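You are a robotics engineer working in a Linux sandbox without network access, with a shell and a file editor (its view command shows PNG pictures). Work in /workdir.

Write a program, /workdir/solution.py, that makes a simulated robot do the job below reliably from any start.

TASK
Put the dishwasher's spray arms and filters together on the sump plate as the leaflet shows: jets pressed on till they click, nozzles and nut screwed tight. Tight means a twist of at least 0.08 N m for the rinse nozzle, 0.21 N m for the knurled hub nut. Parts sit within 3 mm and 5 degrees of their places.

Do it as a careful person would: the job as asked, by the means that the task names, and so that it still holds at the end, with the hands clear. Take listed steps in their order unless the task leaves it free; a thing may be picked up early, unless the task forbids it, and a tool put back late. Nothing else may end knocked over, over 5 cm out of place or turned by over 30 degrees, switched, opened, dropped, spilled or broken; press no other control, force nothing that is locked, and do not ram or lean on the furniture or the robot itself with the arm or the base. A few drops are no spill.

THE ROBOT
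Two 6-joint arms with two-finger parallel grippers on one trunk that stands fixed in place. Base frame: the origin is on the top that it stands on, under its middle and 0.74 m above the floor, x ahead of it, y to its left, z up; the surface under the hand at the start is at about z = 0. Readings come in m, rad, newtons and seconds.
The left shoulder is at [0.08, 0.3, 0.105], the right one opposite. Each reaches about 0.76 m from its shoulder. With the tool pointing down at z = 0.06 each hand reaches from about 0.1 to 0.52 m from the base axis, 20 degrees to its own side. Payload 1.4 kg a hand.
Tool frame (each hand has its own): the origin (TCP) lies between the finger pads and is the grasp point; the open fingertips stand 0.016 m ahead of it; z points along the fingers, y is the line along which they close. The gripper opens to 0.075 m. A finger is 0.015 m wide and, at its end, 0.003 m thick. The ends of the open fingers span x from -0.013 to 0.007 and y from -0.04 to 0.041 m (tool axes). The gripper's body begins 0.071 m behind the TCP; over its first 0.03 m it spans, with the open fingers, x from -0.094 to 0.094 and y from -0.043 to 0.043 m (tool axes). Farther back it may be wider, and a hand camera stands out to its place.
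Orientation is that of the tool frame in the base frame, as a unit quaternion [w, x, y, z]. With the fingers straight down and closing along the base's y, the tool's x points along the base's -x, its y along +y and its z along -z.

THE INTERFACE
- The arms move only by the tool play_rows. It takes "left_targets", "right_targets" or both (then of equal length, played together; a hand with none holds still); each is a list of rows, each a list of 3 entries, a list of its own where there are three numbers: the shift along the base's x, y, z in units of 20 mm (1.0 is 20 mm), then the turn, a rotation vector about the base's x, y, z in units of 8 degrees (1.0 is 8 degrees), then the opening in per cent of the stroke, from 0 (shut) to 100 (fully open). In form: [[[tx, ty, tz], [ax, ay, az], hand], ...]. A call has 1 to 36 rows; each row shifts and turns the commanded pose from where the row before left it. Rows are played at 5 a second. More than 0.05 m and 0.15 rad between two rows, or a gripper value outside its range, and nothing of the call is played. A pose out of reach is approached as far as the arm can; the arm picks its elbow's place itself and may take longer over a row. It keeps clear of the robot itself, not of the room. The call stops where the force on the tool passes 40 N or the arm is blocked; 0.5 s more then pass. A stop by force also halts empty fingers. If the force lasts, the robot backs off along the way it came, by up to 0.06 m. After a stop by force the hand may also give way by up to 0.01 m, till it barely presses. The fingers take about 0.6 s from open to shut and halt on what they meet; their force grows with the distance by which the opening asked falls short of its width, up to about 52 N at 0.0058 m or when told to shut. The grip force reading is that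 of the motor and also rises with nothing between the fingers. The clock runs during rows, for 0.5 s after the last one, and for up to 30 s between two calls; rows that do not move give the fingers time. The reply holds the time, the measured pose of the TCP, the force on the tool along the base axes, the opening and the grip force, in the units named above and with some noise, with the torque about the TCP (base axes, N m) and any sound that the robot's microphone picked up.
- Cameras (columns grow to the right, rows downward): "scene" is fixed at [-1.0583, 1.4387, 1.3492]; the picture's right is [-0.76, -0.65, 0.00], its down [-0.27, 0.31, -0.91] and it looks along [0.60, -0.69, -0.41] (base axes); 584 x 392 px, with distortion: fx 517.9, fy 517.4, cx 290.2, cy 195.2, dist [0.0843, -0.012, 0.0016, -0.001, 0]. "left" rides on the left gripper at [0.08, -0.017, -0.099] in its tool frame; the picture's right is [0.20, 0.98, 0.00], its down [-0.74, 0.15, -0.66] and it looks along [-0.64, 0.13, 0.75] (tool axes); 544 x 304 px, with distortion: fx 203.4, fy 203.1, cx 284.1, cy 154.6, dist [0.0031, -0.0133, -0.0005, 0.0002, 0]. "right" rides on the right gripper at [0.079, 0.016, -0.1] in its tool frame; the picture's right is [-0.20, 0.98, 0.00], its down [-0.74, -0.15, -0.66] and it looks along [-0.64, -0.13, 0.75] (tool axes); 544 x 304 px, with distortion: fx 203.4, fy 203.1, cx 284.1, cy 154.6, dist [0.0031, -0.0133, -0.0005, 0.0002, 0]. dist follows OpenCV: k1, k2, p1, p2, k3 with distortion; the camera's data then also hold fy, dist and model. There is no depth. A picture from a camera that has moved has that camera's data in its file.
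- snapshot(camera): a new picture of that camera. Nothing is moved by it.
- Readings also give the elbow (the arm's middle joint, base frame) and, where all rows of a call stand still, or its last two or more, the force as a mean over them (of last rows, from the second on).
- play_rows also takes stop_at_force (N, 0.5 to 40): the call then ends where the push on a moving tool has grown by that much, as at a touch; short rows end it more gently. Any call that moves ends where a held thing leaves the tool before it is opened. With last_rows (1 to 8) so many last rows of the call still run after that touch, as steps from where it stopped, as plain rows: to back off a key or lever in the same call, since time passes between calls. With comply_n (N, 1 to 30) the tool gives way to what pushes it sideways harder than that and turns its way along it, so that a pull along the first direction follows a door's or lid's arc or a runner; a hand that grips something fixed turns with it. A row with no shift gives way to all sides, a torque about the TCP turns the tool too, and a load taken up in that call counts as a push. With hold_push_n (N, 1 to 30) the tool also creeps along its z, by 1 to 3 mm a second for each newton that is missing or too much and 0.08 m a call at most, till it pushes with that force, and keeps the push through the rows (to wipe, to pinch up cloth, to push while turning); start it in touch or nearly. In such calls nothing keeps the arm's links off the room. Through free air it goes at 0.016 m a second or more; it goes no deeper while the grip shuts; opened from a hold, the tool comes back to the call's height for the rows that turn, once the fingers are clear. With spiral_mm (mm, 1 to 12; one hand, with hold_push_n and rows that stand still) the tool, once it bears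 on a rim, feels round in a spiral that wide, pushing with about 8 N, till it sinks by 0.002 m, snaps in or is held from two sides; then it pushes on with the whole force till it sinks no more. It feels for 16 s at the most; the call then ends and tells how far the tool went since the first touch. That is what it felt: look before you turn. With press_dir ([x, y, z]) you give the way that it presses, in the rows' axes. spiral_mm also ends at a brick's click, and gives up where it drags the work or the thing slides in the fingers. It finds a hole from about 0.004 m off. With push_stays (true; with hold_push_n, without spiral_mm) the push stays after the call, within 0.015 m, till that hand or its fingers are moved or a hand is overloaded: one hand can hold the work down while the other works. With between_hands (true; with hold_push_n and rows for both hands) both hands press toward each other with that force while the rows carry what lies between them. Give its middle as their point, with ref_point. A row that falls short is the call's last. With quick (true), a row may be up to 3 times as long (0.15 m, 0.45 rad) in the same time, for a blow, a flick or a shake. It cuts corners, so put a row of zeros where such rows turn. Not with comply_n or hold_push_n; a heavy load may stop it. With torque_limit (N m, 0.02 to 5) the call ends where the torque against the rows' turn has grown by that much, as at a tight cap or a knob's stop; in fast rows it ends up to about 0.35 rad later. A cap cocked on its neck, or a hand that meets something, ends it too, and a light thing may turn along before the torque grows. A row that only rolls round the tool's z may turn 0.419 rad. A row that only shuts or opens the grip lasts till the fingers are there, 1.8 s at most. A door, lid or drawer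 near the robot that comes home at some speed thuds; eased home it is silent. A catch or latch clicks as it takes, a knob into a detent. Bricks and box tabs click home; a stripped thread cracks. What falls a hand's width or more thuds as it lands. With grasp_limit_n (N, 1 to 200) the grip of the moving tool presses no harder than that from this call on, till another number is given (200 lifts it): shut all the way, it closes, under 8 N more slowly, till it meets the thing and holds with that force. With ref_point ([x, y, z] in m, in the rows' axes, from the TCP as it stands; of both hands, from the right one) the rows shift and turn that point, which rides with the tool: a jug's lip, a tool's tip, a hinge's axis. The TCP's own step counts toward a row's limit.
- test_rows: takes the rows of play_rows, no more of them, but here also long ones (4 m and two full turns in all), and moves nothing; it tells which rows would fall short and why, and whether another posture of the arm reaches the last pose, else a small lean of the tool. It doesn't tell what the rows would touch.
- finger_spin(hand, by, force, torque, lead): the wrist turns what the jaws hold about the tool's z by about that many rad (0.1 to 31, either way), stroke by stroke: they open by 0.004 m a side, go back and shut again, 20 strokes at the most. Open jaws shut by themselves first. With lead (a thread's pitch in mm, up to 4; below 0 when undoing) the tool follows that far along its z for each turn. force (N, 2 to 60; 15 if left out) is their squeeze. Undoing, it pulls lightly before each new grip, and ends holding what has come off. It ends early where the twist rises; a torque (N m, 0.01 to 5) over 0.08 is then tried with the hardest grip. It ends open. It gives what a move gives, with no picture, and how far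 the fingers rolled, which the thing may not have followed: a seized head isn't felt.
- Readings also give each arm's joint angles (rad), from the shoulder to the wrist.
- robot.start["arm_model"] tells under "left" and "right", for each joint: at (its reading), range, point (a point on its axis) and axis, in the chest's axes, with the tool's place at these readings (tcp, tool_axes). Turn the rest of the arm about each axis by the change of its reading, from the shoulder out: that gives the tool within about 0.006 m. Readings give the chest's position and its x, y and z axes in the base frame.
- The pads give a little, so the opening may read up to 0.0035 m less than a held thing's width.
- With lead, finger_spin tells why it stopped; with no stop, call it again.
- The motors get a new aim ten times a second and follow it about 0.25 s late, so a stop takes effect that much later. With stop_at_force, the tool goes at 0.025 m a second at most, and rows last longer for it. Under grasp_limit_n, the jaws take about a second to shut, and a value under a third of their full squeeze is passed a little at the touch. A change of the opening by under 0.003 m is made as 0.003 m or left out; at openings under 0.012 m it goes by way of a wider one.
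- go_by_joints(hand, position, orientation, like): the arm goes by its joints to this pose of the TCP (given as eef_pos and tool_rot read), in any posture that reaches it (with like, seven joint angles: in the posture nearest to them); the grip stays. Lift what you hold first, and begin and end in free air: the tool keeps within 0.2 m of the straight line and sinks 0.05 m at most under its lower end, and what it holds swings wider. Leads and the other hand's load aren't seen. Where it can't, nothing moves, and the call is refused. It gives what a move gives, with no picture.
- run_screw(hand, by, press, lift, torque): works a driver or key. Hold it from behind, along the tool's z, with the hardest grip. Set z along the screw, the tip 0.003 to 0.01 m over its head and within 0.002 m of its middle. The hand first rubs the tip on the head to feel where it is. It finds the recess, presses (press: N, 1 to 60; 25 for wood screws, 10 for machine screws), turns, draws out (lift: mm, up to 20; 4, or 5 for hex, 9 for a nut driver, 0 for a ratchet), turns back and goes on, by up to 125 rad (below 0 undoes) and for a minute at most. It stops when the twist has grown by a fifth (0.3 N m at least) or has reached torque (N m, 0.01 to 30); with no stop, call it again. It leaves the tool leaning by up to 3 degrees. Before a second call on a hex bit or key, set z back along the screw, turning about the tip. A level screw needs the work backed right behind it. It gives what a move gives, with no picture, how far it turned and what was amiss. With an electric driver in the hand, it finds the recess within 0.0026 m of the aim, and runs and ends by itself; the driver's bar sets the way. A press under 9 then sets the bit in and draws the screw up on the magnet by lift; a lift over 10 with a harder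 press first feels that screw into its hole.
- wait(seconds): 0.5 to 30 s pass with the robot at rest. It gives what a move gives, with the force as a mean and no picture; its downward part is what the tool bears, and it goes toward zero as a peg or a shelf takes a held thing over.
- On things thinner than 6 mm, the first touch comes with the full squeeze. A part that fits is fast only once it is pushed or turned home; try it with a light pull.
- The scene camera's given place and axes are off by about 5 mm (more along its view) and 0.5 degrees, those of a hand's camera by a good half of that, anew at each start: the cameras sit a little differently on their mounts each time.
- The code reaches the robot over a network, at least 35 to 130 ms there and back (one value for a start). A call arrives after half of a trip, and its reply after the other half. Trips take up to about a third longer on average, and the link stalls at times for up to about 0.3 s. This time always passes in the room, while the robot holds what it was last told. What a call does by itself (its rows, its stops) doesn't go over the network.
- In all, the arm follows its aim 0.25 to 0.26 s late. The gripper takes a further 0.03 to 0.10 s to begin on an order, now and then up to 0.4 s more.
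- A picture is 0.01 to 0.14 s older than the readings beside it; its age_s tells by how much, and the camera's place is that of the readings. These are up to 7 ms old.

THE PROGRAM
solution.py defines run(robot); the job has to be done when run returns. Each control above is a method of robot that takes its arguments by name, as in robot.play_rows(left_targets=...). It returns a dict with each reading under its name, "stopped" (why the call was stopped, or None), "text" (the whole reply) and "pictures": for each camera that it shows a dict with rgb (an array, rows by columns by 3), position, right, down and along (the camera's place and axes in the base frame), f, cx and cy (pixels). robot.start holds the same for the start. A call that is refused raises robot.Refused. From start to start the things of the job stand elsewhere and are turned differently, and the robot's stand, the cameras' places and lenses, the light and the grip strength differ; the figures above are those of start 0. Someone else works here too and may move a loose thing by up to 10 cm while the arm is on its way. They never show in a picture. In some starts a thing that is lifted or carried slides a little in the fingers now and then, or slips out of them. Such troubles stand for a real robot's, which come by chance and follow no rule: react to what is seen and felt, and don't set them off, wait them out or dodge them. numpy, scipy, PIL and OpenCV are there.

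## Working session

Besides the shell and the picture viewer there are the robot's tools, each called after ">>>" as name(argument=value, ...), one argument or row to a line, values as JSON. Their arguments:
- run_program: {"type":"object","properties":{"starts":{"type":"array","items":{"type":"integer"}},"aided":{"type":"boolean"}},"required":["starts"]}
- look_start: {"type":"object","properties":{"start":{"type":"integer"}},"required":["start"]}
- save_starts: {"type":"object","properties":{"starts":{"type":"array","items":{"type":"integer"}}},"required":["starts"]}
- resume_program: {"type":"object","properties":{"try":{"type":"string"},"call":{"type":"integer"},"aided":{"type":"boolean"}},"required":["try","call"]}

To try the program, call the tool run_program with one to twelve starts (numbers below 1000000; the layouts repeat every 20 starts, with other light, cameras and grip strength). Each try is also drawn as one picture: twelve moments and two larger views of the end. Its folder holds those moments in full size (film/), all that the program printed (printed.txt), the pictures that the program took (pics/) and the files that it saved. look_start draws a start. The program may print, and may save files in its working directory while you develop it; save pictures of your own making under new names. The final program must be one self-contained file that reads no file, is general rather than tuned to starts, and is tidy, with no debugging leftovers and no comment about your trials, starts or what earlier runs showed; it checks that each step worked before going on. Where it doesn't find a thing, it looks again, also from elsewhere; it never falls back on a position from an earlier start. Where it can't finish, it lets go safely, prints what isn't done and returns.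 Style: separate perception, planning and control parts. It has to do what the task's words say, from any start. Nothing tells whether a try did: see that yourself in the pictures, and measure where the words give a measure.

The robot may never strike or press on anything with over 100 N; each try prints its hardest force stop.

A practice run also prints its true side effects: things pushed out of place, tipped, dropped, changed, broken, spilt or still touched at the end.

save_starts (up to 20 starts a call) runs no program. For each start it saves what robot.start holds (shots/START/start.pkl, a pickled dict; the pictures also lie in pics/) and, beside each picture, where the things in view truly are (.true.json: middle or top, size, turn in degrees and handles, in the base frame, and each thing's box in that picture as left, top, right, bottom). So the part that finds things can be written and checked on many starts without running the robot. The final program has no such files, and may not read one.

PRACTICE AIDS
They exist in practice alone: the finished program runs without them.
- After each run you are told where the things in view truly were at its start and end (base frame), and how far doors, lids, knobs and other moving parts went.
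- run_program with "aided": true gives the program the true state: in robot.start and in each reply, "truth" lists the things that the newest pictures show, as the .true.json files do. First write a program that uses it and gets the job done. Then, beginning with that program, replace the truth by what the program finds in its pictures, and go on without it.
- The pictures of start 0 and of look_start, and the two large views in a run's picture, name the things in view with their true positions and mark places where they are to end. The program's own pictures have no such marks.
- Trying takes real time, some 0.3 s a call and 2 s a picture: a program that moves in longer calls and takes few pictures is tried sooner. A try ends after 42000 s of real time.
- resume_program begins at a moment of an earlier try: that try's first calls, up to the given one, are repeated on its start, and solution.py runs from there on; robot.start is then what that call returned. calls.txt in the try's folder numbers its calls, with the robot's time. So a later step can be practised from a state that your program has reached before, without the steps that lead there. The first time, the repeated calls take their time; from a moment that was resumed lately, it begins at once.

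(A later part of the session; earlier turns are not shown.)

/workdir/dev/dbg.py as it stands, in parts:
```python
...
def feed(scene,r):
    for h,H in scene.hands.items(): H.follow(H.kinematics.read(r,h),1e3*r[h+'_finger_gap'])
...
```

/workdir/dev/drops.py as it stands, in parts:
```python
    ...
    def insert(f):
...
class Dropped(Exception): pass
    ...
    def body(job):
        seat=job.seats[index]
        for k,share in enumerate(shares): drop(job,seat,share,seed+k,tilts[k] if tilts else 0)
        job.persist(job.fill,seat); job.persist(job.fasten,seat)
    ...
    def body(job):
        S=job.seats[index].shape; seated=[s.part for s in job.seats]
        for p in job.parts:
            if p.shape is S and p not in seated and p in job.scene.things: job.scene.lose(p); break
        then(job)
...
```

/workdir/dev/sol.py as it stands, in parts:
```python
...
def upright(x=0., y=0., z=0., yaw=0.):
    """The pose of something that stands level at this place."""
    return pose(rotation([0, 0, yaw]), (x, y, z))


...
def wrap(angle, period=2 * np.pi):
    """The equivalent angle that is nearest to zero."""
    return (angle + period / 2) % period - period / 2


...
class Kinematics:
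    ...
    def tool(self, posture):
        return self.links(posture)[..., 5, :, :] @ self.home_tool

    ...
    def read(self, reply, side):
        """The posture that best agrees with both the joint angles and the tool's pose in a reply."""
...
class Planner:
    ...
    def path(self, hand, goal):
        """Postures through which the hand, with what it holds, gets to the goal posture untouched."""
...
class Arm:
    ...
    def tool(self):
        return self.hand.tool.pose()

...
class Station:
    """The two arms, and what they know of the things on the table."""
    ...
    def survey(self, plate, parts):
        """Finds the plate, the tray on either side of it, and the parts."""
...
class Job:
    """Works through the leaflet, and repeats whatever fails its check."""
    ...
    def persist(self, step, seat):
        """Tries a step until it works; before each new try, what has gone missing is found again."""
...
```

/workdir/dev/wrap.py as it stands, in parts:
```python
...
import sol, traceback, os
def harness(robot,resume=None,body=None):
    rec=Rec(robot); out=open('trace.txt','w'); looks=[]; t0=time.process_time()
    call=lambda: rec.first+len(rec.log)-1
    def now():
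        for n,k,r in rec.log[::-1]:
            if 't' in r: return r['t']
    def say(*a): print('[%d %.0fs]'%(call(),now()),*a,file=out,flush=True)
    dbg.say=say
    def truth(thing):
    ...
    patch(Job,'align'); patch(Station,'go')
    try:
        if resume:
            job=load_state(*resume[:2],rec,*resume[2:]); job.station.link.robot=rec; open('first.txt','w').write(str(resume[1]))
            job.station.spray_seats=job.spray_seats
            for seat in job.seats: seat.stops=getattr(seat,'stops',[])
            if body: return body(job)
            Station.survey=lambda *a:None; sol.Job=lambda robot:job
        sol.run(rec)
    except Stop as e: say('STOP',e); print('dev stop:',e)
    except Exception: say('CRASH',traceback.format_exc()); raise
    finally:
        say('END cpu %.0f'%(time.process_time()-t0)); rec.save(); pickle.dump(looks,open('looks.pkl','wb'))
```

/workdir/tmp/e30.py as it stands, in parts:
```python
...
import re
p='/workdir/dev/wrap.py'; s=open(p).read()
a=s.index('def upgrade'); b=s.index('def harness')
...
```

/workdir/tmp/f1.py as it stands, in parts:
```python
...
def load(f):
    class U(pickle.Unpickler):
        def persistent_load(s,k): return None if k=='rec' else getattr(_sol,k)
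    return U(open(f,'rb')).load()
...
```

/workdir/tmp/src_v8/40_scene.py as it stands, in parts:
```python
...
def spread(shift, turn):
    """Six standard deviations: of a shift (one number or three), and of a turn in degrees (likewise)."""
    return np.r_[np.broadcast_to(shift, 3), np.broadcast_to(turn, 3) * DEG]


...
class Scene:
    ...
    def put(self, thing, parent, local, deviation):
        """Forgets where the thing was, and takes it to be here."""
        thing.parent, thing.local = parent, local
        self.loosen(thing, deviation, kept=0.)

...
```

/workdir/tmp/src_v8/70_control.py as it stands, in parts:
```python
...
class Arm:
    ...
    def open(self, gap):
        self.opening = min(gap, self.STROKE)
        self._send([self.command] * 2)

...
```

```bash
cd /workdir && sed -n 140,260p runs/040_start151/calls.txt | awk '{printf "%s:%s%s ", $1,$2,substr($4,1,1)}'; echo; cat > tmp/mont.py <<'E'
import sys,cv2,glob,numpy as np
run=sys.argv[1]; ims=[]
for n in sys.argv[3:]:
    f=glob.glob('/workdir/runs/%s/pics/%03d_[lr]*.png'%(run,int(n)))
    im=cv2.imread(f[0])[::-1,::-1].copy() if f else np.zeros((304,544,3),'u1')
    cv2.putText(im,n,(5,20),0,.7,(0,0,255),2); ims.append(im)
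c=int(sys.argv[2])
while len(ims)%c: ims.append(ims[0]*0)
cv2.imwrite('/workdir/tmp/g.png',np.vstack([np.hstack(ims[i:i+c]) for i in range(0,len(ims),c)]))
E
ls runs/040_start151/pics | grep png | sed 's/.png//; s/_left/l/; s/_right/r/' | sort -n | awk '$1+0>140 && $1+0<480' | tr '\n' ' '
```

```text
140:258.8p 141:260.0p 142:260.0s 143:261.4p 144:262.3p 145:263.3p 146:265.1p 147:269.4p 148:270.4p 149:271.6p 150:273.9p 151:274.0s 152:276.3p 153:279.5p 154:279.6s 155:280.9p 156:280.9s 157:282.7p 158:283.6p 159:285.0p 160:285.0s 161:286.7p 162:288.8p 163:290.0p 164:291.4p 165:291.4s 166:293.2p 167:294.6p 168:295.9p 169:297.1p 170:298.9p 171:299.0s 172:301.9p 173:301.9s 174:306.0p 175:306.1s 176:308.9p 177:308.9s 178:329.4p 179:333.6p 180:333.6s 181:335.5p 182:335.6s 183:337.2p 184:338.8p 185:340.2p 186:341.1p 187:342.3p 188:343.7p 189:344.8p 190:346.6p 191:346.7s 192:349.6p 193:349.6s 194:353.6p 195:353.7s 196:359.0p 197:359.1s 198:384.6p 199:388.6p 200:388.7s 201:390.0p 202:390.0s 203:391.5p 204:392.8p 205:393.8p 206:394.8p 207:396.1p 208:397.3p 209:399.3p 210:399.4s 211:402.2p 212:402.2s 213:406.4p 214:406.4s 215:412.0p 216:412.1s 217:437.1p 218:440.7p 219:440.7s 220:443.6p 221:443.6s 222:447.7p 223:447.8s 224:463.4p 225:465.8p 226:465.9s 227:468.7p 228:468.8s 229:472.9p 230:473.0s 231:490.9p 232:494.9p 233:495.0s 234:498.4p 235:498.4s 236:503.3p 237:503.4s 238:505.0p 239:507.2p 240:507.3s 241:510.6p 242:510.6s 243:516.4p 244:516.4s 245:531.0p 246:532.5p 247:536.4p 248:536.5s 249:539.5p 250:539.5s 251:544.0p 252:544.1s 253:549.3p 254:550.2p 255:552.1p 256:552.1s 257:554.9p 258:555.0s 259:559.2p 260:559.2s 
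141r 145l 148l 154l 157l 160l 168l 178l 182l 184l 188l 193l 200l 202l 204l 206l 210l 212l 221l 224l 226l 228l 232l 234l 242l 244l 247l 249l 253l 255l 257l 261l 263l 265l 269l 271l 273l 276l 278l 280l 285r 287r 289r 293l 295l 298l 302r 304r 306r 310l 312l 314l 319r 321r 323r 326r 328r 330r 334r 336r 338r 341r 343r 345r 348r 350r 352r 356r 358r 360r 364l 366l 368l 370l 374l 380l 382l 384l 386l 390l 392l 394l 397l 399l 401l 405l 407l 409l 413r 415r 417r 421l 423l 426l 430r 432r 434r 438l 440l 442l 445l 448l 450l 454r 456r 458r 461r 463r 465r 468r 470r 472r 476r 478r 
```

```bash
cd /workdir && python3 tmp/mont.py 040_start151 3 157 160 168 178 182 184 188 193 200 202 204 206
```

```text
(no output)
```

View /workdir/tmp/g.png

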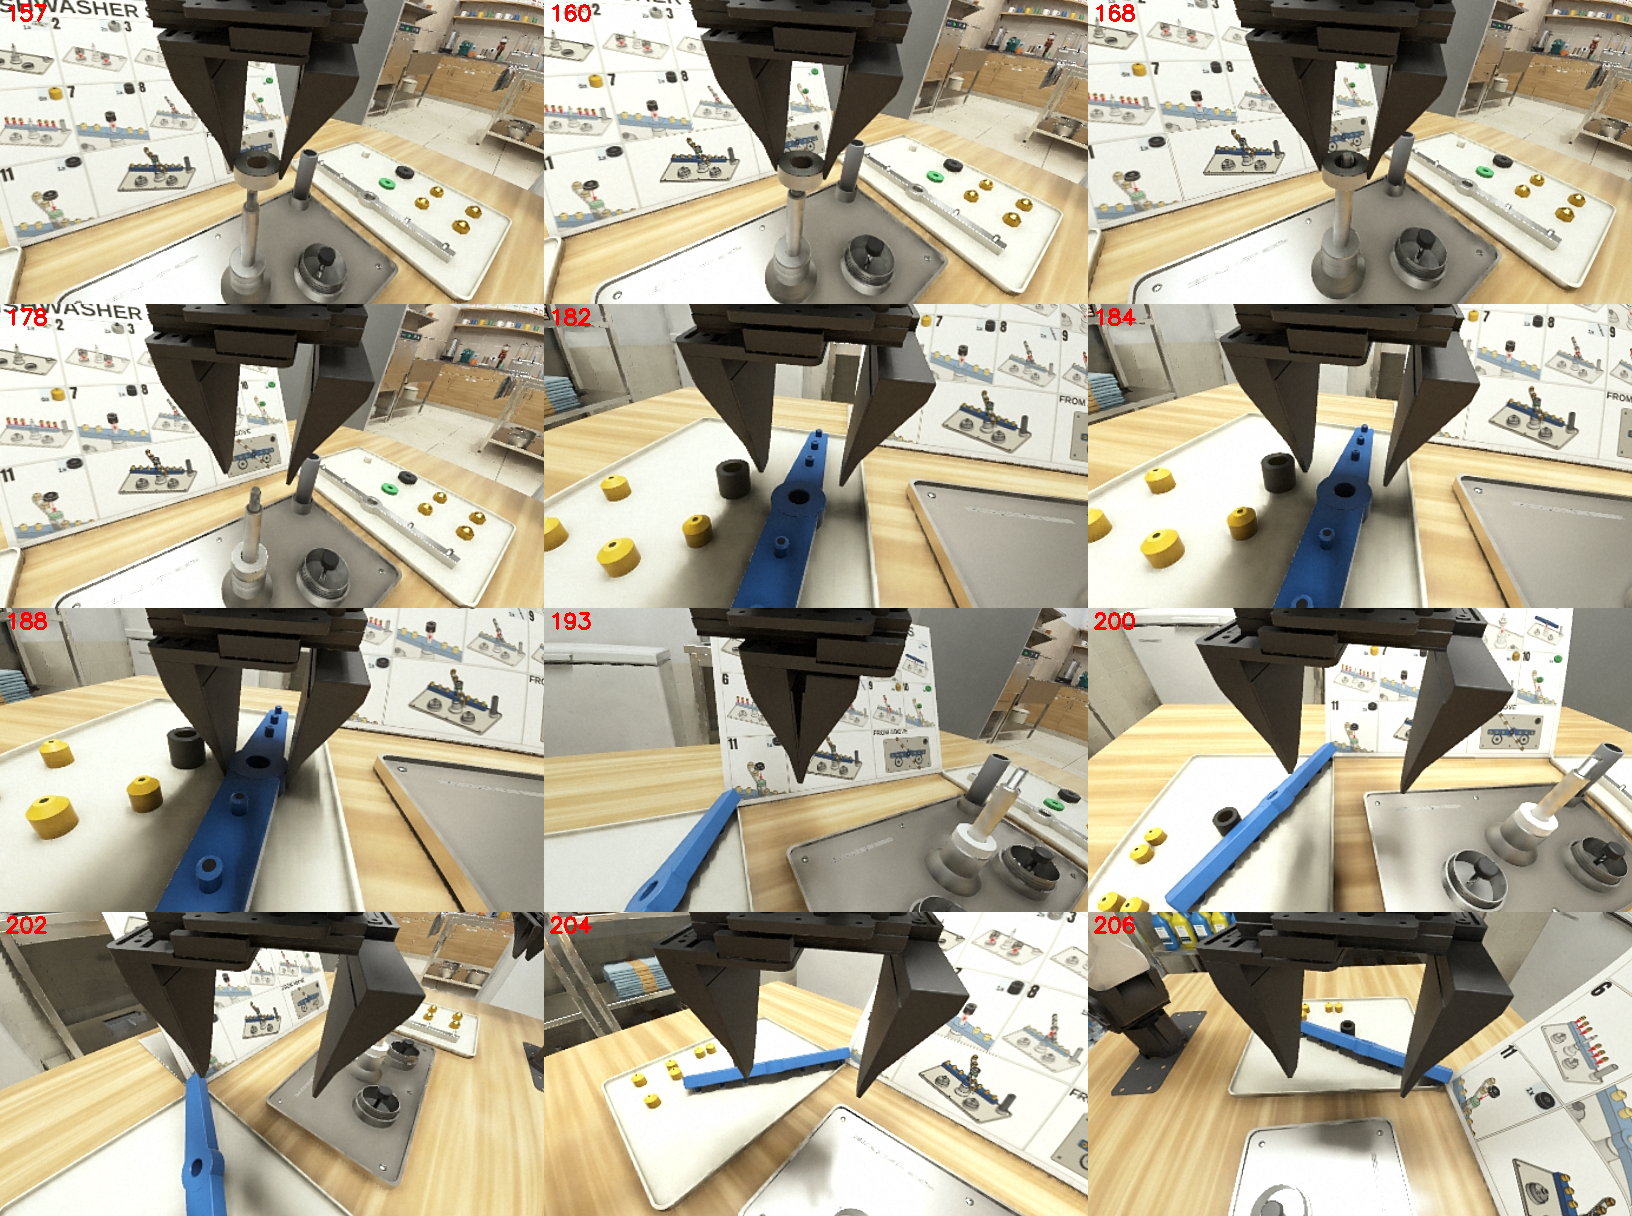

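```bash
cd /workdir && python3 tmp/mont.py 040_start151 3 210 212 221 232 234 242 374 380 382 
```

```text
(no output)
```

View /workdir/tmp/g.png

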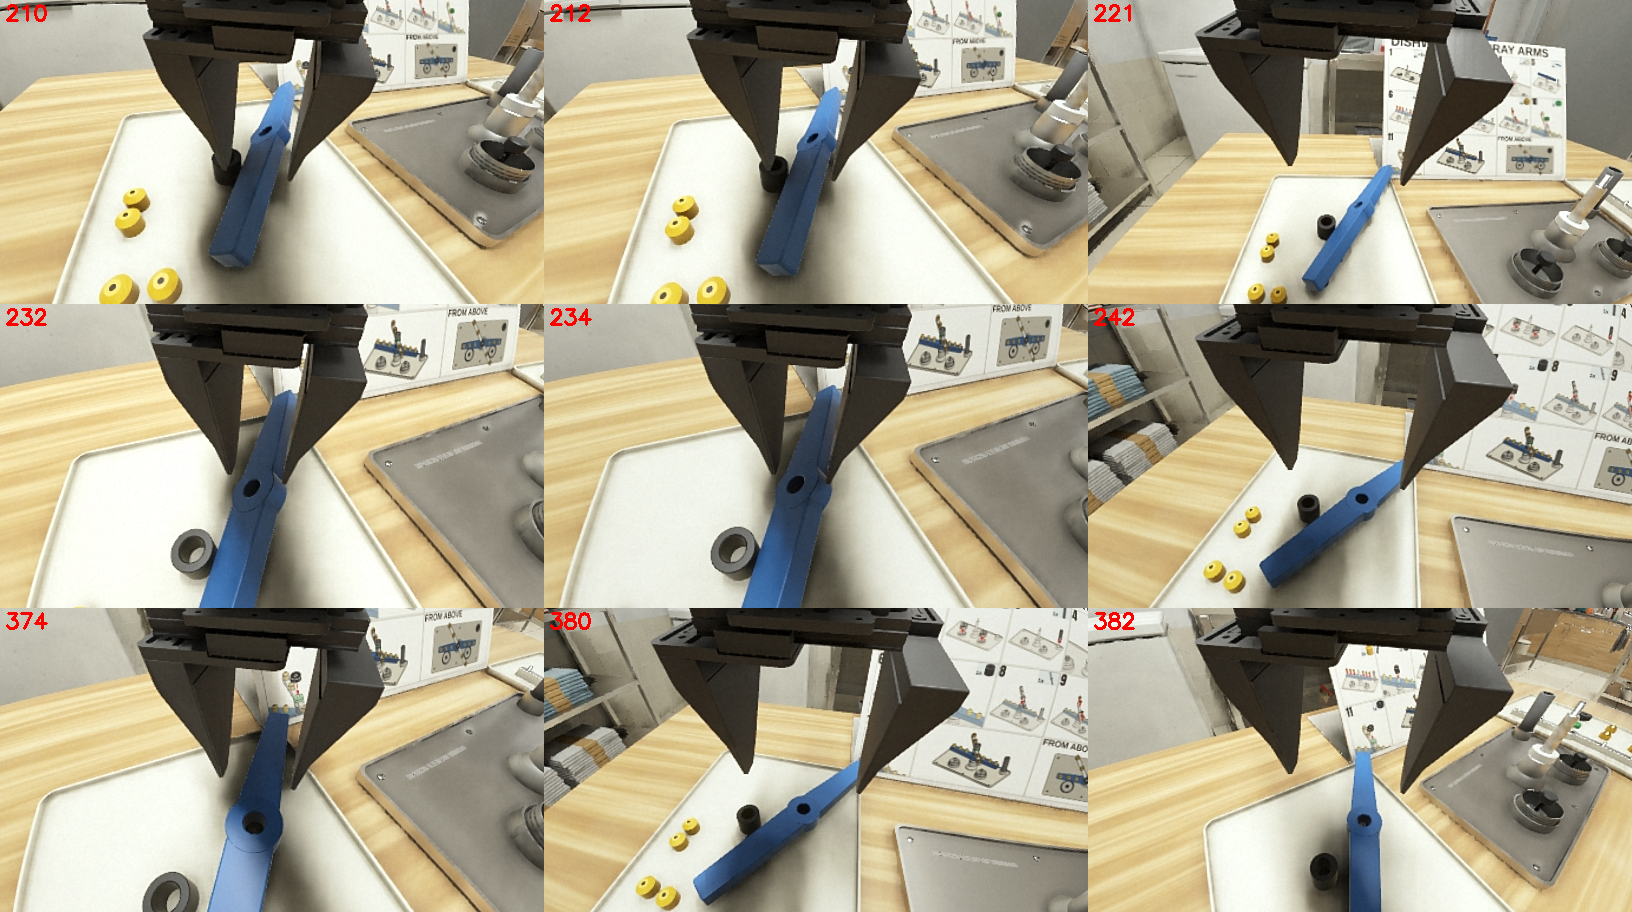

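```bash
cd /workdir && cat src/60_planner.py | sed -n 1,135p
```

```text
# ======================================================================== planning

PAD = np.array([1., 0., 8.])    # where the pads hold a part, in the tool frame


def tool_pose(point, heading, lean):
    """The tool with its pads at the point, closing level, and leaning toward the heading. Takes arrays too."""
    heading, lean = np.broadcast_arrays(heading, lean)
    turn = Rotation.from_euler('ZY', np.stack([heading, np.pi - lean], -1).reshape(-1, 2)).as_matrix()
    result = np.zeros((*heading.shape, 4, 4))
    result[..., :3, :3], result[..., 3, 3] = turn.reshape(*heading.shape, 3, 3), 1
    result[..., :3, 3] = point - result[..., :3, :3] @ PAD
    return result


def heading_of(tool):
    return np.arctan2(-tool[..., 0, 1], tool[..., 1, 1])


def lean_of(tool):
    return np.arctan2(-tool[..., 2, 0], -tool[..., 2, 2])


def shifted(poses, shift):
    result = np.array(poses)
    result[..., :3, 3] += shift
    return result


def upturned(part):
    """Whether it is a spray arm that lies on its studs."""
    return part.shape in SPRAY_ARMS and tilt_of(part.pose()) > 120 * DEG


class Grip:
    """How a kind of part is held: its width, how high the fingertips end, and how its flats repeat."""

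    def __init__(self, width, tips, period=0.):
        self.width, self.tips, self.period, self.opening = width, tips, period, width + 13
        self.gaps = width - 3, width + 2.5                      # between which the fingers should shut on it
        self.upset = spread(1.5, (0, 0, 3 * bool(period)))      # how far that may move it

    def tools(self, where, heading, lean):
        """The tool's poses on a part that has this pose."""
        height = self.tips + (FINGERTIP - PAD[2]) * np.cos(lean) + (7 - PAD[0]) * np.abs(np.sin(lean))
        return where @ tool_pose(np.multiply.outer(height, UP), heading - yaw_of(where), lean)

    def headings(self, where):
        return yaw_of(where) + np.arange(0, 2 * np.pi - 1e-6, self.period or 15 * DEG)

    def depth(self, shape):
        """How far the fingers reach down beside the part."""
        return shape.height - self.tips


class BodyGrip(Grip):
    """A grip across a part however it lies, a little above a point in it."""

    def __init__(self, part, point, heading, rise):
        tool = tool_pose(transform(part.pose(), point), heading, 0)
        points = transform(inverse(tool) @ part.pose(), part.shape.points)
        super().__init__(np.ptp(points[np.abs(points[:, 0]) < 12, 1]), None)
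        self.point, self.rise = point, rise
        self.gaps, self.upset = (.55 * self.width, self.width + 6), spread(2, 5)

    def tools(self, where, heading, lean):
        return tool_pose(transform(where, self.point) + self.rise * UP, heading, lean)

    def depth(self, shape):
        return min(self.width / 2 + 8, 25)


GRIPS = {CUP: Grip(15.2, 31), PIPE: Grip(23.2, 74), BUSH: Grip(31.8, 3), WASH_ARM: Grip(39.6, 3, np.pi),
         JET: Grip(15.8, 4.5), SLEEVE: Grip(25.2, 9), RINSE_ARM: Grip(29, 2.5, np.pi),
         NOZZLE: Grip(16.9, 4, np.pi / 3), COLLAR: Grip(27.6, 1.5), NUT: Grip(31, 4)}


class Thread:
    """How a part is screwed on. The twists are in newton metres beyond the joints' friction."""

    START = 40 * DEG    # the turn with which it takes hold

    def __init__(self, turns, push, snug, tight, step):
        self.turn, self.push, self.snug, self.tight, self.step = turns * 2 * np.pi, push, snug, tight, step


THREADS = {NOZZLE: Thread(3, push=1, snug=.12, tight=.18, step=2 * DEG),
           NUT: Thread(6, push=3, snug=.18, tight=.34, step=1.5 * DEG)}


class Seat:
    """Where a part belongs: a pose on another thing.

    On its way down the part can catch at the heights of the `ledges`, and it stays at `rest` until it is fastened.
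    The hand takes it down to `low`. A seat on a spray arm has that arm's own seat as its `carrier`.
    """

    def __init__(self, shape, on, local, ledges, rest=0., low=-3., carrier=None):
        self.shape, self.on, self.local, self.carrier = shape, on, local, carrier
        self.ledges, self.entry, self.rest, self.low = ledges, ledges[0], rest, low
        self.clear()

    def clear(self):
        self.part, self.fastened, self.turned, self.stops = None, False, 0., []

    def pose(self):
        return self.on.pose() @ self.local

    @property
    def misalignment(self):
        """How far the spray arm on this seat has to turn to point the right way."""
        return wrap(yaw_of(self.local) - yaw_of(self.part.local), np.pi)


class Plan:
    """Which hand takes a part with which grip, how it leans, and its headings when taking and when fitting it.

    To screw, the hand turns from `swing` on one side of the fitting heading to as far on the other.
    """

    def __init__(self, cost, part, side, lean, taking, fitting=None, swing=0., grip=None):
        self.cost, self.part, self.side, self.grip = cost, part, side, grip or GRIPS[part.shape]
        self.lean, self.taking, self.fitting, self.swing = lean, taking, fitting, swing

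    def resembles(self, other):
        return self.side == other.side and self.swing == other.swing and abs(self.lean - other.lean) < 8 * DEG


class Planner:
    """Chooses grasps, viewpoints and paths from what the scene knows. It moves nothing."""

    LEANS = np.arange(0, 51, 5) * DEG
    STEP = 10 * DEG
```

```bash
cd /workdir && python3 - <<'E'
s=open('dev/wrap.py').read()
s=s.replace("def harness(robot,resume=None,body=None):","def harness(robot,resume=None,body=None,fresh=None):")
s=s.replace("""        sol.run(rec)
""","""        if fresh:
            start,first=fresh; rec.first=first; open('first.txt','w').write(str(first))
            now_=rec.start; rec.start=pickle.load(open('/workdir/shots/%d/start.pkl'%start,'rb'))
            job=Job(rec); feed(job.scene,now_); job.station.link.reply=now_
            return body(job)
        sol.run(rec)
""")
open('dev/wrap.py','w').write(s)
E
cat src/70_control.py | sed -n 1,110p; cat tmp/t1.sh
```

```text
# ======================================================================== control

class Link:
    """The robot's interface. Every reading that comes back is passed on to the scene."""

    def __init__(self, robot, scene):
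        self.robot, self.scene, self.reply, self.clicks = robot, scene, None, 0
        self._take(robot.start)

    def _take(self, reply):
        self.reply = reply
        self.clicks += ('heard: snap' in reply['text']) - ('heard: pop' in reply['text'])
        for side, hand in self.scene.hands.items():
            hand.follow(hand.kinematics.read(reply, side), 1000 * reply[side + '_finger_gap'])

    def play(self, side, rows, **options):
        """Plays rows on one arm, and returns why they were cut short, if they were."""
        try:
            self._take(self.robot.play_rows(**{side + '_targets': rows}, **options))
        except self.robot.Refused as refusal:
            return 'was refused: %s' % refusal
        return self.reply['stopped']

    def picture(self, side):
        return Picture(self.robot.snapshot(camera=side)['pictures'][side])


class Snug(Trouble):
    """A turn ended early because the twist against it rose."""


class Friction:
    """Learns how far each joint trails its command, and how far the command lies from where it is thought to."""

    def __init__(self):
        self.lags = np.array([4.5, 7, 6, 4, 4, 4]) / 1000
        self.covariance = np.diag(np.r_[spread(2, .3), np.full(6, 1.5e-3)] ** 2)

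    def expect(self, posture, commands):
        """Where the joints come to rest, and which way each last slid."""
        ways = np.zeros(6)
        for command in commands:
            reached = posture.clip(command - self.lags, command + self.lags)
            ways, posture = np.where(reached == posture, ways, np.sign(reached - posture)), reached
        return posture, ways

    def doubt(self, deviation):
        self.covariance += np.diag(np.r_[deviation, np.full(6, 1.5e-4)] ** 2)

    def learn(self, jacobian, ways, miss):
        """Takes in by how much the joints missed, and returns the error of the commanded pose."""
        rows = np.hstack([np.linalg.inv(jacobian), -np.diag(ways)]) * np.abs(ways)[:, None]
        expected = rows @ self.covariance @ rows.T + np.eye(6) * 1.8e-3 ** 2
        surprise = max(1, (miss * np.abs(ways)) @ np.linalg.solve(expected, miss * np.abs(ways)) / 16)
        gain = self.covariance @ rows.T @ np.linalg.inv(expected) / surprise
        self.covariance -= gain @ rows @ self.covariance
        change = gain @ miss
        self.lags = (self.lags + change[6:]).clip(.001, .016)
        return change[:3], change[3:6]


class Arm:
    """Moves one soft arm, leading each joint by as much as its friction holds it back."""

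    STIFFNESS = np.array([80, 80, 80, 10, 10, 10]) * 1000     # in newton millimetres a radian
    STROKE = 75.

    def __init__(self, link, side):
        self.link, self.side, self.hand = link, side, link.scene.hands[side]
        self.kinematics, self.friction = self.hand.kinematics, Friction()
        self.command, self.opening = self.kinematics.tool(self.posture), self.STROKE

    @property
    def posture(self):
        return self.hand.joints.posture

    @property
    def tool(self):
        return self.hand.tool.pose()

    @property
    def empty(self):
        """Whether the fingers have shut on nothing."""
        return self.hand.gap < 6

    @property
    def twist(self):
        """The torque against turning clockwise about the upright axis, in newton metres."""
        return self.link.reply[self.side + '_torque'][2]

    def _send(self, commands, **options):
        """Plays a row, or as many as it takes, for each commanded pose."""
        rows = []
        for command in commands:
            shift, turn = difference(command, self.command)
            count = int(max(length(shift) / 48, length(turn) / .145)) + 1
            rows += count * [[(shift / count / 20).tolist(), (turn / count / (8 * DEG)).tolist(),
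                              self.opening / self.STROKE * 100]]
            self.command = command
        for first in range(0, len(rows), 36):
            stop = self.link.play(self.side, rows[first:first + 36], **options)
            if stop:
                self.command = self.kinematics.tool(self.posture)
                self.friction.doubt(spread(3, .5))
                raise (Snug if 'torque grew' in stop else Trouble)('the %s arm %s' % (self.side, stop))
        for metres, radians in re.findall(r'short by ([\d.]+) m and ([\d.]+) rad', self.link.reply['text'])[-1:]:
            shift, turn = difference(self.kinematics.tool(self.posture), self.command)
            self.command = moved(self.command, shift * (float(metres) > .001), turn * (float(radians) > .01))
#!/bin/bash
# last run's trace, briefly
d=$(ls -d /workdir/runs/*/ | tail -1); grep -v "spray scan\|STEP\| aim \|felt rise" $d/trace.txt | uniq -f2 | cut -c1-${1:-210} | sed 's/the commanded pose is now the measured one//; s/  */ /g'
```

```bash
cd /workdir && cat src/50_finder.py
```

```text
# ======================================================================== perception: finding things

class View:
    """A picture of what lies within the radius of a point, searched for shapes that rest on the floor."""

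    TILE = 120.     # within so wide a square a shape's outline changes little
    LARGE = 40.     # a shape that reaches farther from its middle is sought more coarsely

    def __init__(self, picture, hand, centre, radius):
        self.scene, self.picture, self.hand, self.centre, self.radius = hand.scene, picture, hand, centre, radius
        self._camera, self._tool = (inverse(hand.base.pose()) @ frame.pose() for frame in (hand.camera, hand.tool))
        self._fingers = hand.fingers.shape

    @property
    def camera(self):
        return self.hand.base.pose() @ self._camera

    @property
    def fingers(self):
        return self._fingers, self.hand.base.pose() @ self._tool

    def shows(self, points):
        points = transform(inverse(self.camera), points)
        return self.picture.contains(self.picture.project(points)) & (length(points[..., :2]) < 1.6 * points[..., 2])

    def _outline(self, shape, where, pivot, count):
        """Some of the edges that the shape shows at this pose, and its coloured patch, from the pivot."""
        eye = transform(inverse(where), self.camera[:3, 3])
        edges = shape.edges(eye)
        edges = edges[~shape.hides(eye, edges[:, :3] - eye)]
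        edges = edges[np.linspace(0, len(edges) - 1, min(count, len(edges))).astype(int)]
        points, patch = (transform(where, each) - pivot for each in (edges[:, :3], shape.patch))
        return [each.astype(np.float32) for each in (points, edges[:, 3:] @ where[:3, :3].T, patch)]

    def _scores(self, outline, colour, places, yaws, level):
        """How well an outline matches, with its pivot at each of these places and turned by each of the yaws."""
        view = inverse(self.camera)
        turns = view[:3, :3] @ Rotation.from_rotvec(yaws[:, None] * UP).as_matrix()
        turns = np.swapaxes(turns, 1, 2).astype(np.float32)
        origins = transform(view, places)[:, None].astype(np.float32)
        points, stretches, patch = (each @ turns for each in outline)
        pixels = self.picture.project(points + origins)
        along = self.picture.project(points + origins + .2 * stretches) - pixels
        matches = self.picture.support(pixels, along[..., ::-1] * [1, -1], level).mean(1)
        return matches * (.25 + .75 * self.picture.has_colour(self.picture.project(patch + origins), colour).mean(1))

    def _sweep(self, shape, rest, span, period, places):
        """Scores the shape at places that lie close together, in all its turns: rows of score, place and turn."""
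        large, centre = span > self.LARGE, places.mean(0)
        bearings = np.arctan2(*(np.vstack([places, centre]) - self.camera[:3, 3]).T[1::-1])
        swing = (bearings[:-1] - bearings[-1]) * (not large)
        for yaw in np.arange(0, period, np.clip(5 / span, 4 * DEG, 20 * DEG)):
            outline = self._outline(shape, upright(*centre, yaw) @ rest, centre, 90 if large else 50)
            yield np.c_[self._scores(outline, shape.colour, places, swing, 1 + large), places, yaw + swing]

    def polish(self, shape, where):
        """The best pose near a rough one, at the same height and tilt."""
        outline, best = self._outline(shape, where, where[:3, 3], 150), np.r_[where[:3, 3], 0]
        span = length(outline[0][:, :2]).max()
        size = np.array([1, 1, 0, bool(shape.period or tilt_of(where) > .1) / span]) * (4 if span > self.LARGE else 1.5)
        for level, scale in ((1, 1), (1, .6), (0, .4), (0, .2)):
            trials = best + self.scene.random.standard_normal((120, 4)) * size * scale
            scores = self._scores(outline, shape.colour, trials[:, :3], trials[:, 3], level)
            best = trials[np.argsort(-scores)[:6]].mean(0)
        return moved(where, best[:3] - where[:3, 3], best[3] * UP)

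    def rate(self, shape, where, screens=()):
        """How well, from about 0 to 1, the shape matches at this pose, and how much of it can be seen there."""
        sight = Sight(self.picture, self.camera, shape, where, [self.fingers, *screens])
        patch = transform(where, shape.patch)
        patch = patch[self.shows(patch) & ~self.fingers[0].hides(*Sight.rays(self.camera, self.fingers[1], patch))]
        colours = self.picture.has_colour(self.picture.project(transform(inverse(self.camera), patch)), shape.colour)
        return sight.match(self.picture, sight.points) * min(1, .2 + colours.sum() / max(len(colours), 1)), sight.share

    def find(self, shape, count, tilt=0.):
        """The likeliest poses of the shape, if it rests at this tilt."""
        rest, period = shape.lying(tilt), 2 * np.pi if tilt else shape.period or 1e-3
        span = length(transform(rest, shape.points)[:, :2]).max()
        steps = np.arange(-self.radius, self.radius + 1, 7. if span > self.LARGE else 2.)
        places = np.stack(np.meshgrid(steps, steps, 0), -1).reshape(-1, 3)
        places = self.scene.floor(self.centre + places[length(places) <= self.radius]) * [1, 1, shape not in FLOORS]
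        places = places[self.shows(places + shape.middle)]
        if shape.colour != 'grey':
            patch = transform(rest, shape.patch[::2]) * (UP if period > 2 else 1)
            pixels = self.picture.project(transform(inverse(self.camera), places[:, None] + patch))
            places = places[self.picture.has_colour(pixels, shape.colour).mean(1) > .3]
        tiles = np.floor((places - self.centre) / self.TILE + .5) @ [100, 1, 0]
        sweeps = (self._sweep(shape, rest, span, period, places[tiles == tile]) for tile in np.unique(tiles))
        grid = np.vstack([np.zeros((0, 5))] + [rows[rows[:, 0] > .08] for sweep in sweeps for rows in sweep])
        found = []
        while len(grid) and len(found) < count:
            best = grid[grid[:, 0].argmax(), 1:]
            found.append(self.polish(shape, upright(*best) @ rest))
            turned = np.abs(wrap(grid[:, 4] - best[3], period)) * span
            grid = grid[np.maximum(length(grid[:, 1:4] - best[:3]), turned) > min(span, 16)]
        return found


def triangulate(shape, where, first, views, screens):
    """The pose that best matches all views, from one that the first view shows but for its distance and slant."""
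    middle = transform(where, shape.middle)
    ray = (first.camera[:3, 3] - middle) / length(first.camera[:3, 3] - middle)
    along, size = np.outer(ray, ray), min(shape.reach + 15, 60) / 60
    mean, covariance = np.r_[10 * size * ray, 0, 0, 0], np.zeros((6, 6))
    covariance[:3, :3] = (4 ** 2 * np.eye(3) + 18 ** 2 * along) * size ** 2
    covariance[3:, 3:] = (12 ** 2 * np.eye(3) - 11 ** 2 * along) * DEG ** 2
    for level in (1 + int(size > .8), 1, 0):
        sights = [Sight(view.picture, view.camera, shape, where, [view.fingers, *screens]) for view in views]
        for count in (600, 300, 300, 300):
            trials = first.scene.random.multivariate_normal(mean, covariance, count)

            def tried(own_points):
                points = transform(where, own_points)
                return points + trials[:, None, :3] + np.cross(trials[:, None, 3:], points - middle)

            scores = 5 * (tried(shape.points[::2])[..., 2].min(1) + 2).clip(None, 0)     # it cannot sink into the table
            for view, sight in zip(views, sights):
                every = slice(0, None, 1 + len(sight.points) // 100)
                pixels = view.picture.project(transform(inverse(view.camera), tried(sight.own_points[every])))
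                scores += view.picture.support(pixels, sight.normals[every], level) @ sight.weights[every] * every.step
            best = trials[np.argsort(-scores)[:20]]
            mean, covariance = best.mean(0), np.cov(best.T) + .15 * covariance
        where = pose(place=mean[:3]) @ turned(where, middle, mean[3:])
        middle, mean, covariance = middle + mean[:3], np.zeros(6), 2 * covariance
    return where


def studs_evidence(shape, where, views, screens):
    """How clearly the views show the studs of a spray arm, or the knob of a cup, at this pose."""
    studs = Shape('studs', shape.colour, [solid for solid in shape.solids[1:] if isinstance(solid, Round)], shape.patch)
    matches, shares = np.transpose([view.rate(studs, where, [(shape, where), *screens]) for view in views])
    return matches @ shares / (shares.sum() + .2)


def right_way_up(shape, where, views, screens):
    """The pose, or that pose turned over: the two faces of a spray arm or a cup differ only by the studs."""
    if shape not in (*SPRAY_ARMS, CUP) or abs(where[2, 2]) < .5:
        return where
    over = where @ turned(np.eye(4), shape.solids[0].points().mean(0), [np.pi, 0, 0])
    down, up = sorted((where, over), key=lambda each: each[2, 2])
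    return up if studs_evidence(shape, up, views, screens) > .06 else down


def overlaps(shape, where, other, there, depth=.5):
    """Whether two shapes at these poses would reach into each other by more than the depth."""
    if length(where[:3, 3] - there[:3, 3]) > np.hypot(shape.reach, shape.height) + np.hypot(other.reach, other.height):
        return False
    if length(transform(where, shape.middle) - transform(there, other.middle)) < 8:
        return True
    inner = transform(inverse(there) @ where, np.vstack([shape.points * [.8, .8, 1], shape.patch]))
    outer = transform(inverse(where) @ there, np.vstack([other.points * [.8, .8, 1], other.patch]))
    return min(other.distance(inner).min(), shape.distance(outer).min()) < -depth


def anchor(view, thing, unmoved):
    """Finds the plate or a tray in one picture, and by it the camera's place. Returns whether it is sure.

    A thing that is unmoved since the other hand saw it also tells how the two arms stand to each other.
    """
    scene, hand, shape = view.scene, view.hand, thing.shape
    others = [(other.shape, other.pose()) for other in scene.things if other.shape in FLOORS and other is not thing]
    poses = [where for where in view.find(shape, 10)
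             if not any(overlaps(shape, where, *other) for other in others)]
    before, deviation, results = scene.remember(), spread((12, 12, .1), (.05, .05, 4)), []
    for where in sorted(poses, key=lambda where: -np.prod(view.rate(shape, where)))[:6]:
        miss = untwist(inverse(thing.pose()) @ where)
        if unmoved and length(miss[:2]) < 45 and abs(miss[5]) < 8 * DEG:
            scene.constrain(thing, hand.camera, deviation + spread((0, 0, 99), (99, 99, 0)), miss)
        else:
            scene.stand(thing, where, deviation, hand.camera)
        for attempts in (2, 1):
            scene.observe(view.picture, hand, attempts)
        if thing.fit > .43 and thing.seen > .55:
            results.append((thing.fit * np.sqrt(thing.seen), scene.remember()))
        scene.recall(before)
    if results:
        scene.recall(max(results, key=lambda result: result[0])[1])
    return bool(results)


class Find:
    """A pose that a shape may have, rated over all the views that show it. It stands on the floor, or has fallen."""

    def __init__(self, shape, where, views, screens, fallen):
        self.shape, self.fallen, sightings = shape, fallen, []
        for view in views:
            if view.shows(transform(where, shape.patch)).any():
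                there = view.polish(shape, where)
                match, share = view.rate(shape, there, screens)
                nearness = min(1, 330 / length(view.camera[:3, 3] - there[:3, 3]))
                sightings.append((match, (share * nearness) ** 2, there, view.hand))
        evidence = sum(weight for _, weight, *_ in sightings)
        self.rating = sum(match * weight for match, weight, *_ in sightings) / (evidence + .5) * (.85 if fallen else 1)
        *_, self.pose, self.hand = max(sightings, key=lambda each: each[0] * each[1], default=(where, None))

    def is_within(self, shape, where):
        """Whether it lies inside something else, as the leaflet's drawings of the parts do."""
        return shape.distance(transform(inverse(where) @ self.pose, [self.shape.middle]))[0] < 0

    def enter(self, scene, thing):
        turn = min(15, 200 / self.shape.reach) * bool(self.shape.period)
        deviation = spread(2.5, 4) if self.fallen else spread((2.5, 2.5, .3), (.1, .1, turn + .01))
        scene.stand(thing, self.pose, deviation, self.hand.base)


def standing_finds(views, shape, count, known):
    """Where the shape may stand upright, clear of the known shapes and poses."""
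    poses = []
    for where in (where for view in views for where in view.find(shape, count + 5)):
        again = any(length(where[:3, 3] - there[:3, 3]) < 6 and
                    abs(wrap(yaw_of(where) - yaw_of(there), shape.period or 1e-3)) * shape.reach < 6 for there in poses)
        if not again and not any(overlaps(shape, where, *other) for other in known):
            poses.append(where)
    return [Find(shape, where, views, known, False) for where in poses]


def fallen_finds(views, shape, count, known):
    """Where the shape may lie at any tilt, clear of the known shapes and poses."""
    finds = []
    for view, tilt in product(views, resting_tilts(shape)):
        poses = sorted(view.find(shape, count + 7, tilt), key=lambda where: -np.prod(view.rate(shape, where, known)))
        for where in (triangulate(shape, where, view, views, known) for where in poses[:count + 2]):
            if not any(overlaps(shape, where, *other, 4) for other in known):
                finds.append(Find(shape, where, views, known, True))
    return finds


def identify(scene, views, things, may_have_fallen, least_rating):
    """Enters into the scene those of the missing things that the views show, each at a place of its own."""
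    known = [(thing.shape, thing.pose()) for thing in scene.things if thing.shape is not TRAY]
    shapes, finds, places = [thing.shape for thing in things], [], {}
    for shape in dict.fromkeys(shapes):
        finds += standing_finds(views, shape, shapes.count(shape), known)
        finds += fallen_finds(views, shape, shapes.count(shape), known) if may_have_fallen else []
    finds = [find for find in finds if not any(find.is_within(*fixture) for fixture in scene.fixtures)]
    for find in sorted(finds, key=lambda find: -find.rating):
        best = next((best for best in places if overlaps(find.shape, find.pose, best.shape, best.pose)), find)
        places.setdefault(best, {}).setdefault(find.shape, find)
    places = list(places.values())
    ratings = np.array([[place[shape].rating if shape in place else 0 for place in places] for shape in shapes])
    for row, column in zip(*linear_sum_assignment(ratings, maximize=True)):
        if ratings[row, column] > least_rating:
            find = places[column][shapes[row]]
            if may_have_fallen:
                find.pose = right_way_up(find.shape, find.pose, views, known)
            find.enter(scene, things[row])
```

```bash
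cd /workdir && cp solution.py tmp/final_v8.py && python3 - <<'E'
s=open('dev/wrap.py').read()
s=s.replace("""job=Job(rec); feed(job.scene,now_); job.station.link.reply=now_
""","""job=Job(rec); feed(job.scene,now_); job.station.link.reply=now_
            for side,arm in job.station.arms.items(): arm.command=arm.kinematics.tool(arm.posture); arm.opening=min(75.,max(arm.hand.gap,1.))
""")
open('dev/wrap.py','w').write(s)
s=open('dev/drops.py').read()
s+='''def after_slip(index,spot):
    """the seats before this one are done; the part of this one has been dropped near the spot"""
    def body(job):
        st,sc=job.station,job.scene; lost=job.parts[index]; done=job.parts[:index]
        seek=Station.seek
        def first(s,things,spots,*a,**k):
            for seat,part in zip(job.seats,done):
                sc.things.append(part); sc.put(part,seat.on,seat.local,spread(.3,.3)); seat.part,seat.fastened=part,True
            Station.seek=seek; seek(s,[t for t in things if t is not lost and t not in done],spots,*a,**k)
        Station.seek=first
        st.survey(job.plate,job.parts); lost.local=upright(*spot,0)
        job.persist(job.fill,job.seats[index])
    return body
'''
open('dev/drops.py','w').write(s)
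E
sed -n '/def stand/,/def lose/p' src/40_scene.py; cat > solution.py <<'E'
import sys; sys.path.insert(0,'/workdir/dev')
from drops import *
def run(robot): harness(robot,fresh=(151,165),body=after_slip(4,(370,170)))
E
```

```text
    def stand(self, thing, where, deviation, seen_from):
        """Takes a thing to stand here, as it was seen from a frame whose own place is less certain."""
        self.put(thing, None, where, deviation * [0, 0, 1, 1, 1, 0] + spread((40, 40, 0), (0, 0, 20)))
        self.constrain(thing, seen_from, deviation + spread((0, 0, 99), (99, 99, 0)))
        if thing not in self.things:
            self.things.append(thing)

    def lose(self, thing):
```

>>> resume_program(
  try="040_start151",
  call=165,
  aided=true,
)

```text
start 151: the program ran to its end; ended at 592 s after 130 calls; force stops 0; side effects: none; picture: runs/042_start151/film.png
truly, at the start (base frame, m): sump plate middle [0.333, -0.026, 0.07], turned -89.0 degrees; filter cup middle [0.457, 0.344, 0.025], turned -92.0 degrees; filter cup middle [0.431, -0.336, 0.025], turned -92.0 degrees; overflow pipe middle [0.429, -0.403, 0.051], turned -92.0 degrees; bearing bush middle [0.396, 0.369, 0.01], turned -92.0 degrees; wash arm middle [0.354, 0.23, 0.017], turned -2.0 degrees; spacer sleeve middle [0.369, 0.287, 0.016], turned 24.0 degrees; rinse arm middle [0.338, -0.263, 0.015], turned -2.0 degrees; top collar middle [0.346, -0.34, 0.008], turned -92.0 degrees; knurled hub nut middle [0.344, -0.402, 0.012], turned -92.0 degrees; wash jet middle [0.25, 0.375, 0.013], turned -92.0 degrees; wash jet middle [0.248, 0.32, 0.013], turned -92.0 degrees; wash jet middle [0.296, 0.374, 0.013], turned -92.0 degrees; wash jet middle [0.294, 0.319, 0.013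], turned -92.0 degrees; wash jet middle [0.342, 0.372, 0.013], turned -92.0 degrees; wash jet middle [0.319, 0.288, 0.013], turned -168.0 degrees
truly, at the end (base frame, m): sump plate middle [0.333, -0.026, 0.07], turned -89.0 degrees; filter cup middle [0.295, 0.046, 0.029], turned -102.0 degrees; filter cup middle [0.298, -0.099, 0.029], turned -89.0 degrees; overflow pipe middle [0.393, -0.157, 0.055], turned -66.0 degrees; wash arm middle [0.332, -0.025, 0.077], turned 91.0 degrees; spacer sleeve middle [0.373, 0.297, 0.016], turned 20.0 degrees; rinse arm middle [0.338, -0.263, 0.015], turned -2.0 degrees; top collar middle [0.346, -0.34, 0.008], turned -92.0 degrees; knurled hub nut middle [0.344, -0.402, 0.012], turned -92.0 degrees; rinse nozzle middle [0.231, -0.337, 0.013], turned -92.0 degrees; rinse nozzle middle [0.229, -0.397, 0.013], turned -92.0 degrees; rinse nozzle middle [0.286, -0.338, 0.013], turned -92.0 degrees; rinse nozzle middle [0.284, -0.398, 0.013], turned -92.0 degrees; rinse parts tray middle [0.336, -0.328, 0.009], turned -92.0 degrees; spray arm leaflet middle [0.592, -0.026, 0.133], turned -92.0 degrees; wash parts tray middle [0.355, 0.292, 0.006], turned -92.0 degrees
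```

```bash
cd /workdir && tmp/t1.sh 260
```

```text
[170 304s] base left sump plate [337.04 -27.07 0. ] 0.42
[177 319s] base left tray [357.12 294.73 -0.05] 0.54
[183 338s] base right sump plate [335.71 -27.51 0.05] 0.38
[188 348s] base right tray [ 338.23 -331.74 -0.02] 0.61
[207 389s] identify 8 views: jet(298,373) jet(248,319) jet(342,372) jet(362,371) jet(293,351) jet(251,377) sle(376,295) arm(341,-265) noz(235,-342) noz(232,-398) noz(286,-401) noz(289,-340) col(347,-343) nut(347,-406)
[216 426s] studs 0.01
[216 426s] identify 4 views: arm(400,249) middle [397. 243. 21.] tilt 144 rating 0.39F (true [396. 244.] z[-6. 45.] yaw -32.0 tilt 143)
[216 426s] plan left cost 4.1 lean 0 take -32 fit 0 swing 0 from [401. 250. 31.]
[227 464s] took ['0.51/0.85', '0.50/0.83', 'grip'] gap 29.1 fit 0.43 in hand [-100. 5.58 -3.21]
[242 493s] handed over to right gap 37.6 fit 0.45 [342. -52. 205.] (true [339. -61.] z[186. 234.] yaw 5.0 tilt 74)
[248 505s] set down at [142. 19. 0.] tilt 1 lean 164 (true [141. 22.] z[-1. 29.] yaw 81.0 tilt 2)
[261 529s] studs 0.11
[261 529s] identify 4 views: arm(146,16) middle [146. 16. 13.] tilt 0 rating 0.48 (true [142. 22.] z[ 0. 26.] yaw 81.0 tilt 0)
[261 529s] plan left cost 6.0 lean 20 take -99 fit -89 swing 0 from [146. 16. 0.]
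[271 561s] took ['0.51/0.76', '0.53/0.76', 'grip'] gap 37.6 fit 0.47 in hand [ 4.11 0.11 18.26]
[295 592s] placed [ 0.26 0.03 -0.37 -0.16 0.23 0.01] fit 0.43/0.61 on 0.45/0.43 support [0.05 0.05 1.13] (true [332. -25.] z[64. 90.] yaw 91.0 tilt 0) 
[295 592s] END cpu 105
```

```bash
cd /workdir && sed -n '/def lose/,$p' src/40_scene.py && ls runs | tail -3 && ls runs/042_start151 | head -30
```

```text
    def lose(self, thing):
        """The thing is not where it was thought to be; that place is kept as the first to search."""
        self.reparent(thing, None)
        self.things.remove(thing)

    def loosen(self, frame, deviation, kept=1., axes=np.eye(4)):
        """Makes a frame's pose less certain, as when it may have moved along and about these axes of its own."""
        self.covariance[frame.index] *= kept
        self.covariance[:, frame.index] *= kept
        self.covariance[frame.index, frame.index] += (adjoint(axes) * deviation) @ (adjoint(axes) * deviation).T

    def relative_twists(self, frame, reference):
        twists = frame.twists(self.size) - (0 if reference is None else reference.twists(self.size))
        return adjoint(inverse(frame.pose())) @ twists

    def constrain(self, frame, reference, deviation, miss=np.zeros(6)):
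        """Takes in that a frame's pose relative to another is off by `miss`, give or take the deviation."""
        rows = self.relative_twists(frame, reference)
        gain = self.covariance @ rows.T @ np.linalg.inv(rows @ self.covariance @ rows.T + np.diag(deviation ** 2))
        self.covariance = self.covariance - gain @ rows @ self.covariance
        self._correct(gain @ miss)

    def reparent(self, thing, parent):
        """From now on the thing moves with another frame."""
        change = np.eye(self.size)
        change[thing.index] = self.relative_twists(thing, parent)
        self.covariance = change @ self.covariance @ change.T
        thing.local = thing.pose() if parent is None else inverse(parent.pose()) @ thing.pose()
        thing.parent = parent

    def put(self, thing, parent, local, deviation):
        """Forgets where the thing was, and takes it to be here."""
        thing.parent, thing.local = parent, local
        self.loosen(thing, deviation, kept=0.)

    def _correct(self, errors):
        for frame in self.frames:
            frame.absorb(errors[frame.index])

    def floor(self, points):
        """The points, set down on the table, a tray or the plate."""
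        result = np.asarray(points) * [1., 1, 0]
        for thing in self.things:
            if thing.shape in FLOORS:
                inside = np.abs(transform(inverse(thing.pose()), result)) < thing.shape.box[1]
                result[..., 2] += FLOORS[thing.shape] * inside[..., :2].all(-1)
        return result

    def _sights(self, picture, hand, things, errors):
        camera = hand.camera.pose(errors)
        screens = {thing: (thing.shape, thing.pose(errors))
                   for thing in self.things + [hand.fingers for hand in self.hands.values()]}
        sights = {}
        for thing in things:
            others = [screen for other, screen in screens.items() if other is not thing and other.shape is not TRAY]
            sight = Sight(picture, camera, *screens[thing], others)
            if sight.weights.sum() > 3:
                sights[thing] = sight
        return sights

    def _align(self, picture, sights, twists):
        """Coarse corrections, sought along the few directions in which the picture may differ most."""
        values, vectors = np.linalg.eigh(self.covariance)
        root = vectors * np.sqrt(values.clip(0))
        effect = np.zeros((self.size, self.size))
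        for thing, sight in sights.items():
            rows = sight.gradients(picture, sight.points) * np.sqrt(sight.weights / sight.weights.sum())[:, None]
            effect += (twists[thing] @ root).T @ (rows.T @ rows) @ twists[thing] @ root
        values, vectors = np.linalg.eigh(effect / np.sqrt(max(len(sights), 1)))
        large = np.flatnonzero(values > .12)[-10:]
        if values[-1] < .4:
            return np.zeros(self.size)
        modes, scales = root @ vectors[:, large], np.sqrt(values[large])
        samples = []
        for thing, sight in sights.items():
            every = slice(0, None, 1 + len(sight.points) // (900 // (len(sights) + 5)))
            weights = sight.weights[every] * 4 * np.sqrt(sight.weights.sum()) / sight.weights[every].sum()
            samples.append((sight.points[every], sight.normals[every], weights,
                            np.repeat([twists[thing] @ modes], len(weights), axis=0)))
        return modes @ best_shift(picture, *map(np.concatenate, zip(*samples)), scales, self.random)

    def _refine(self, picture, hand, sights, twists, errors):
        """Fine corrections, their covariance, and how well each thing then matches."""
        for reach in (3, 2.5, 2, 2, 1.5, 1.5):
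            information, pull, fits = np.zeros((self.size, self.size)), np.zeros(self.size), {}
            camera = inverse(hand.camera.pose(errors))
            for thing, sight in sights.items():
                points = transform(camera @ thing.pose(errors), sight.own_points)
                offsets, strength = picture.nearest_edges(picture.project(points), sight.normals, reach)
                weights = sight.weights * np.minimum(strength / 10, 1) ** 2 / (1 + (3 * offsets / reach) ** 2) ** 2
                fits[thing] = sight.match(picture, points)
                trust = np.clip(fits[thing] / .15 - .7, 0 if reach < 2.5 else .5, 1)
                weights *= trust * min(1, 2 / np.sqrt(weights.sum() + 1e-9)) / .3 ** 2
                rows = sight.gradients(picture, points)
                information += twists[thing].T @ (rows.T @ (rows * weights[:, None])) @ twists[thing]
                pull += twists[thing].T @ (rows.T @ (weights * offsets))
            covariance = np.linalg.solve(np.eye(self.size) + self.covariance @ information, self.covariance)
            errors = covariance @ (pull + information @ errors)
        return errors, (covariance + covariance.T) / 2, fits

    def observe(self, picture, hand, attempts=1):
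        """Fits the things to a picture from this hand, and notes on each how well it matched."""
        things = self.things + [hand.fingers]
        expected = self._sights(picture, hand, things, None)
        to_camera, camera_twists = adjoint(inverse(hand.camera.pose())), hand.camera.twists(self.size)
        twists = {thing: to_camera @ (thing.twists(self.size) - camera_twists) for thing in things}
        results = []
        for _ in range(attempts):
            errors = self._align(picture, expected, twists)
            sights = self._sights(picture, hand, things, errors) if errors.any() else expected
            errors, covariance, fits = self._refine(picture, hand, sights, twists, errors)
            merit = sum(fit * np.sqrt(sights[thing].weights.sum()) for thing, fit in fits.items())
            results.append((merit, errors, covariance, fits, sights))
        _, errors, self.covariance, fits, sights = max(results, key=lambda result: result[0])
        self._correct(errors)
        for thing in things:
            thing.fit, thing.seen = (fits[thing], sights[thing].share) if thing in sights else (thing.fit, 0.)

    def reconsider(self, picture, hand, thing, deviation, axes=np.eye(4)):
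        """Takes a thing to have moved within the deviation, if it then matches the picture clearly better."""
        before, fit = self.remember(), thing.fit
        self.loosen(thing, deviation, axes=axes)
        self.observe(picture, hand, attempts=3)
        if thing.fit < max(fit + .07, .22):
            self.recall(before)
040_start153
040_start154
042_start151
calls.txt
film
film.png
first.txt
log.pkl
looks.pkl
pics
printed.txt
solution.py
state_216.pkl
trace.txt
views_216.pkl
views_261.pkl
```

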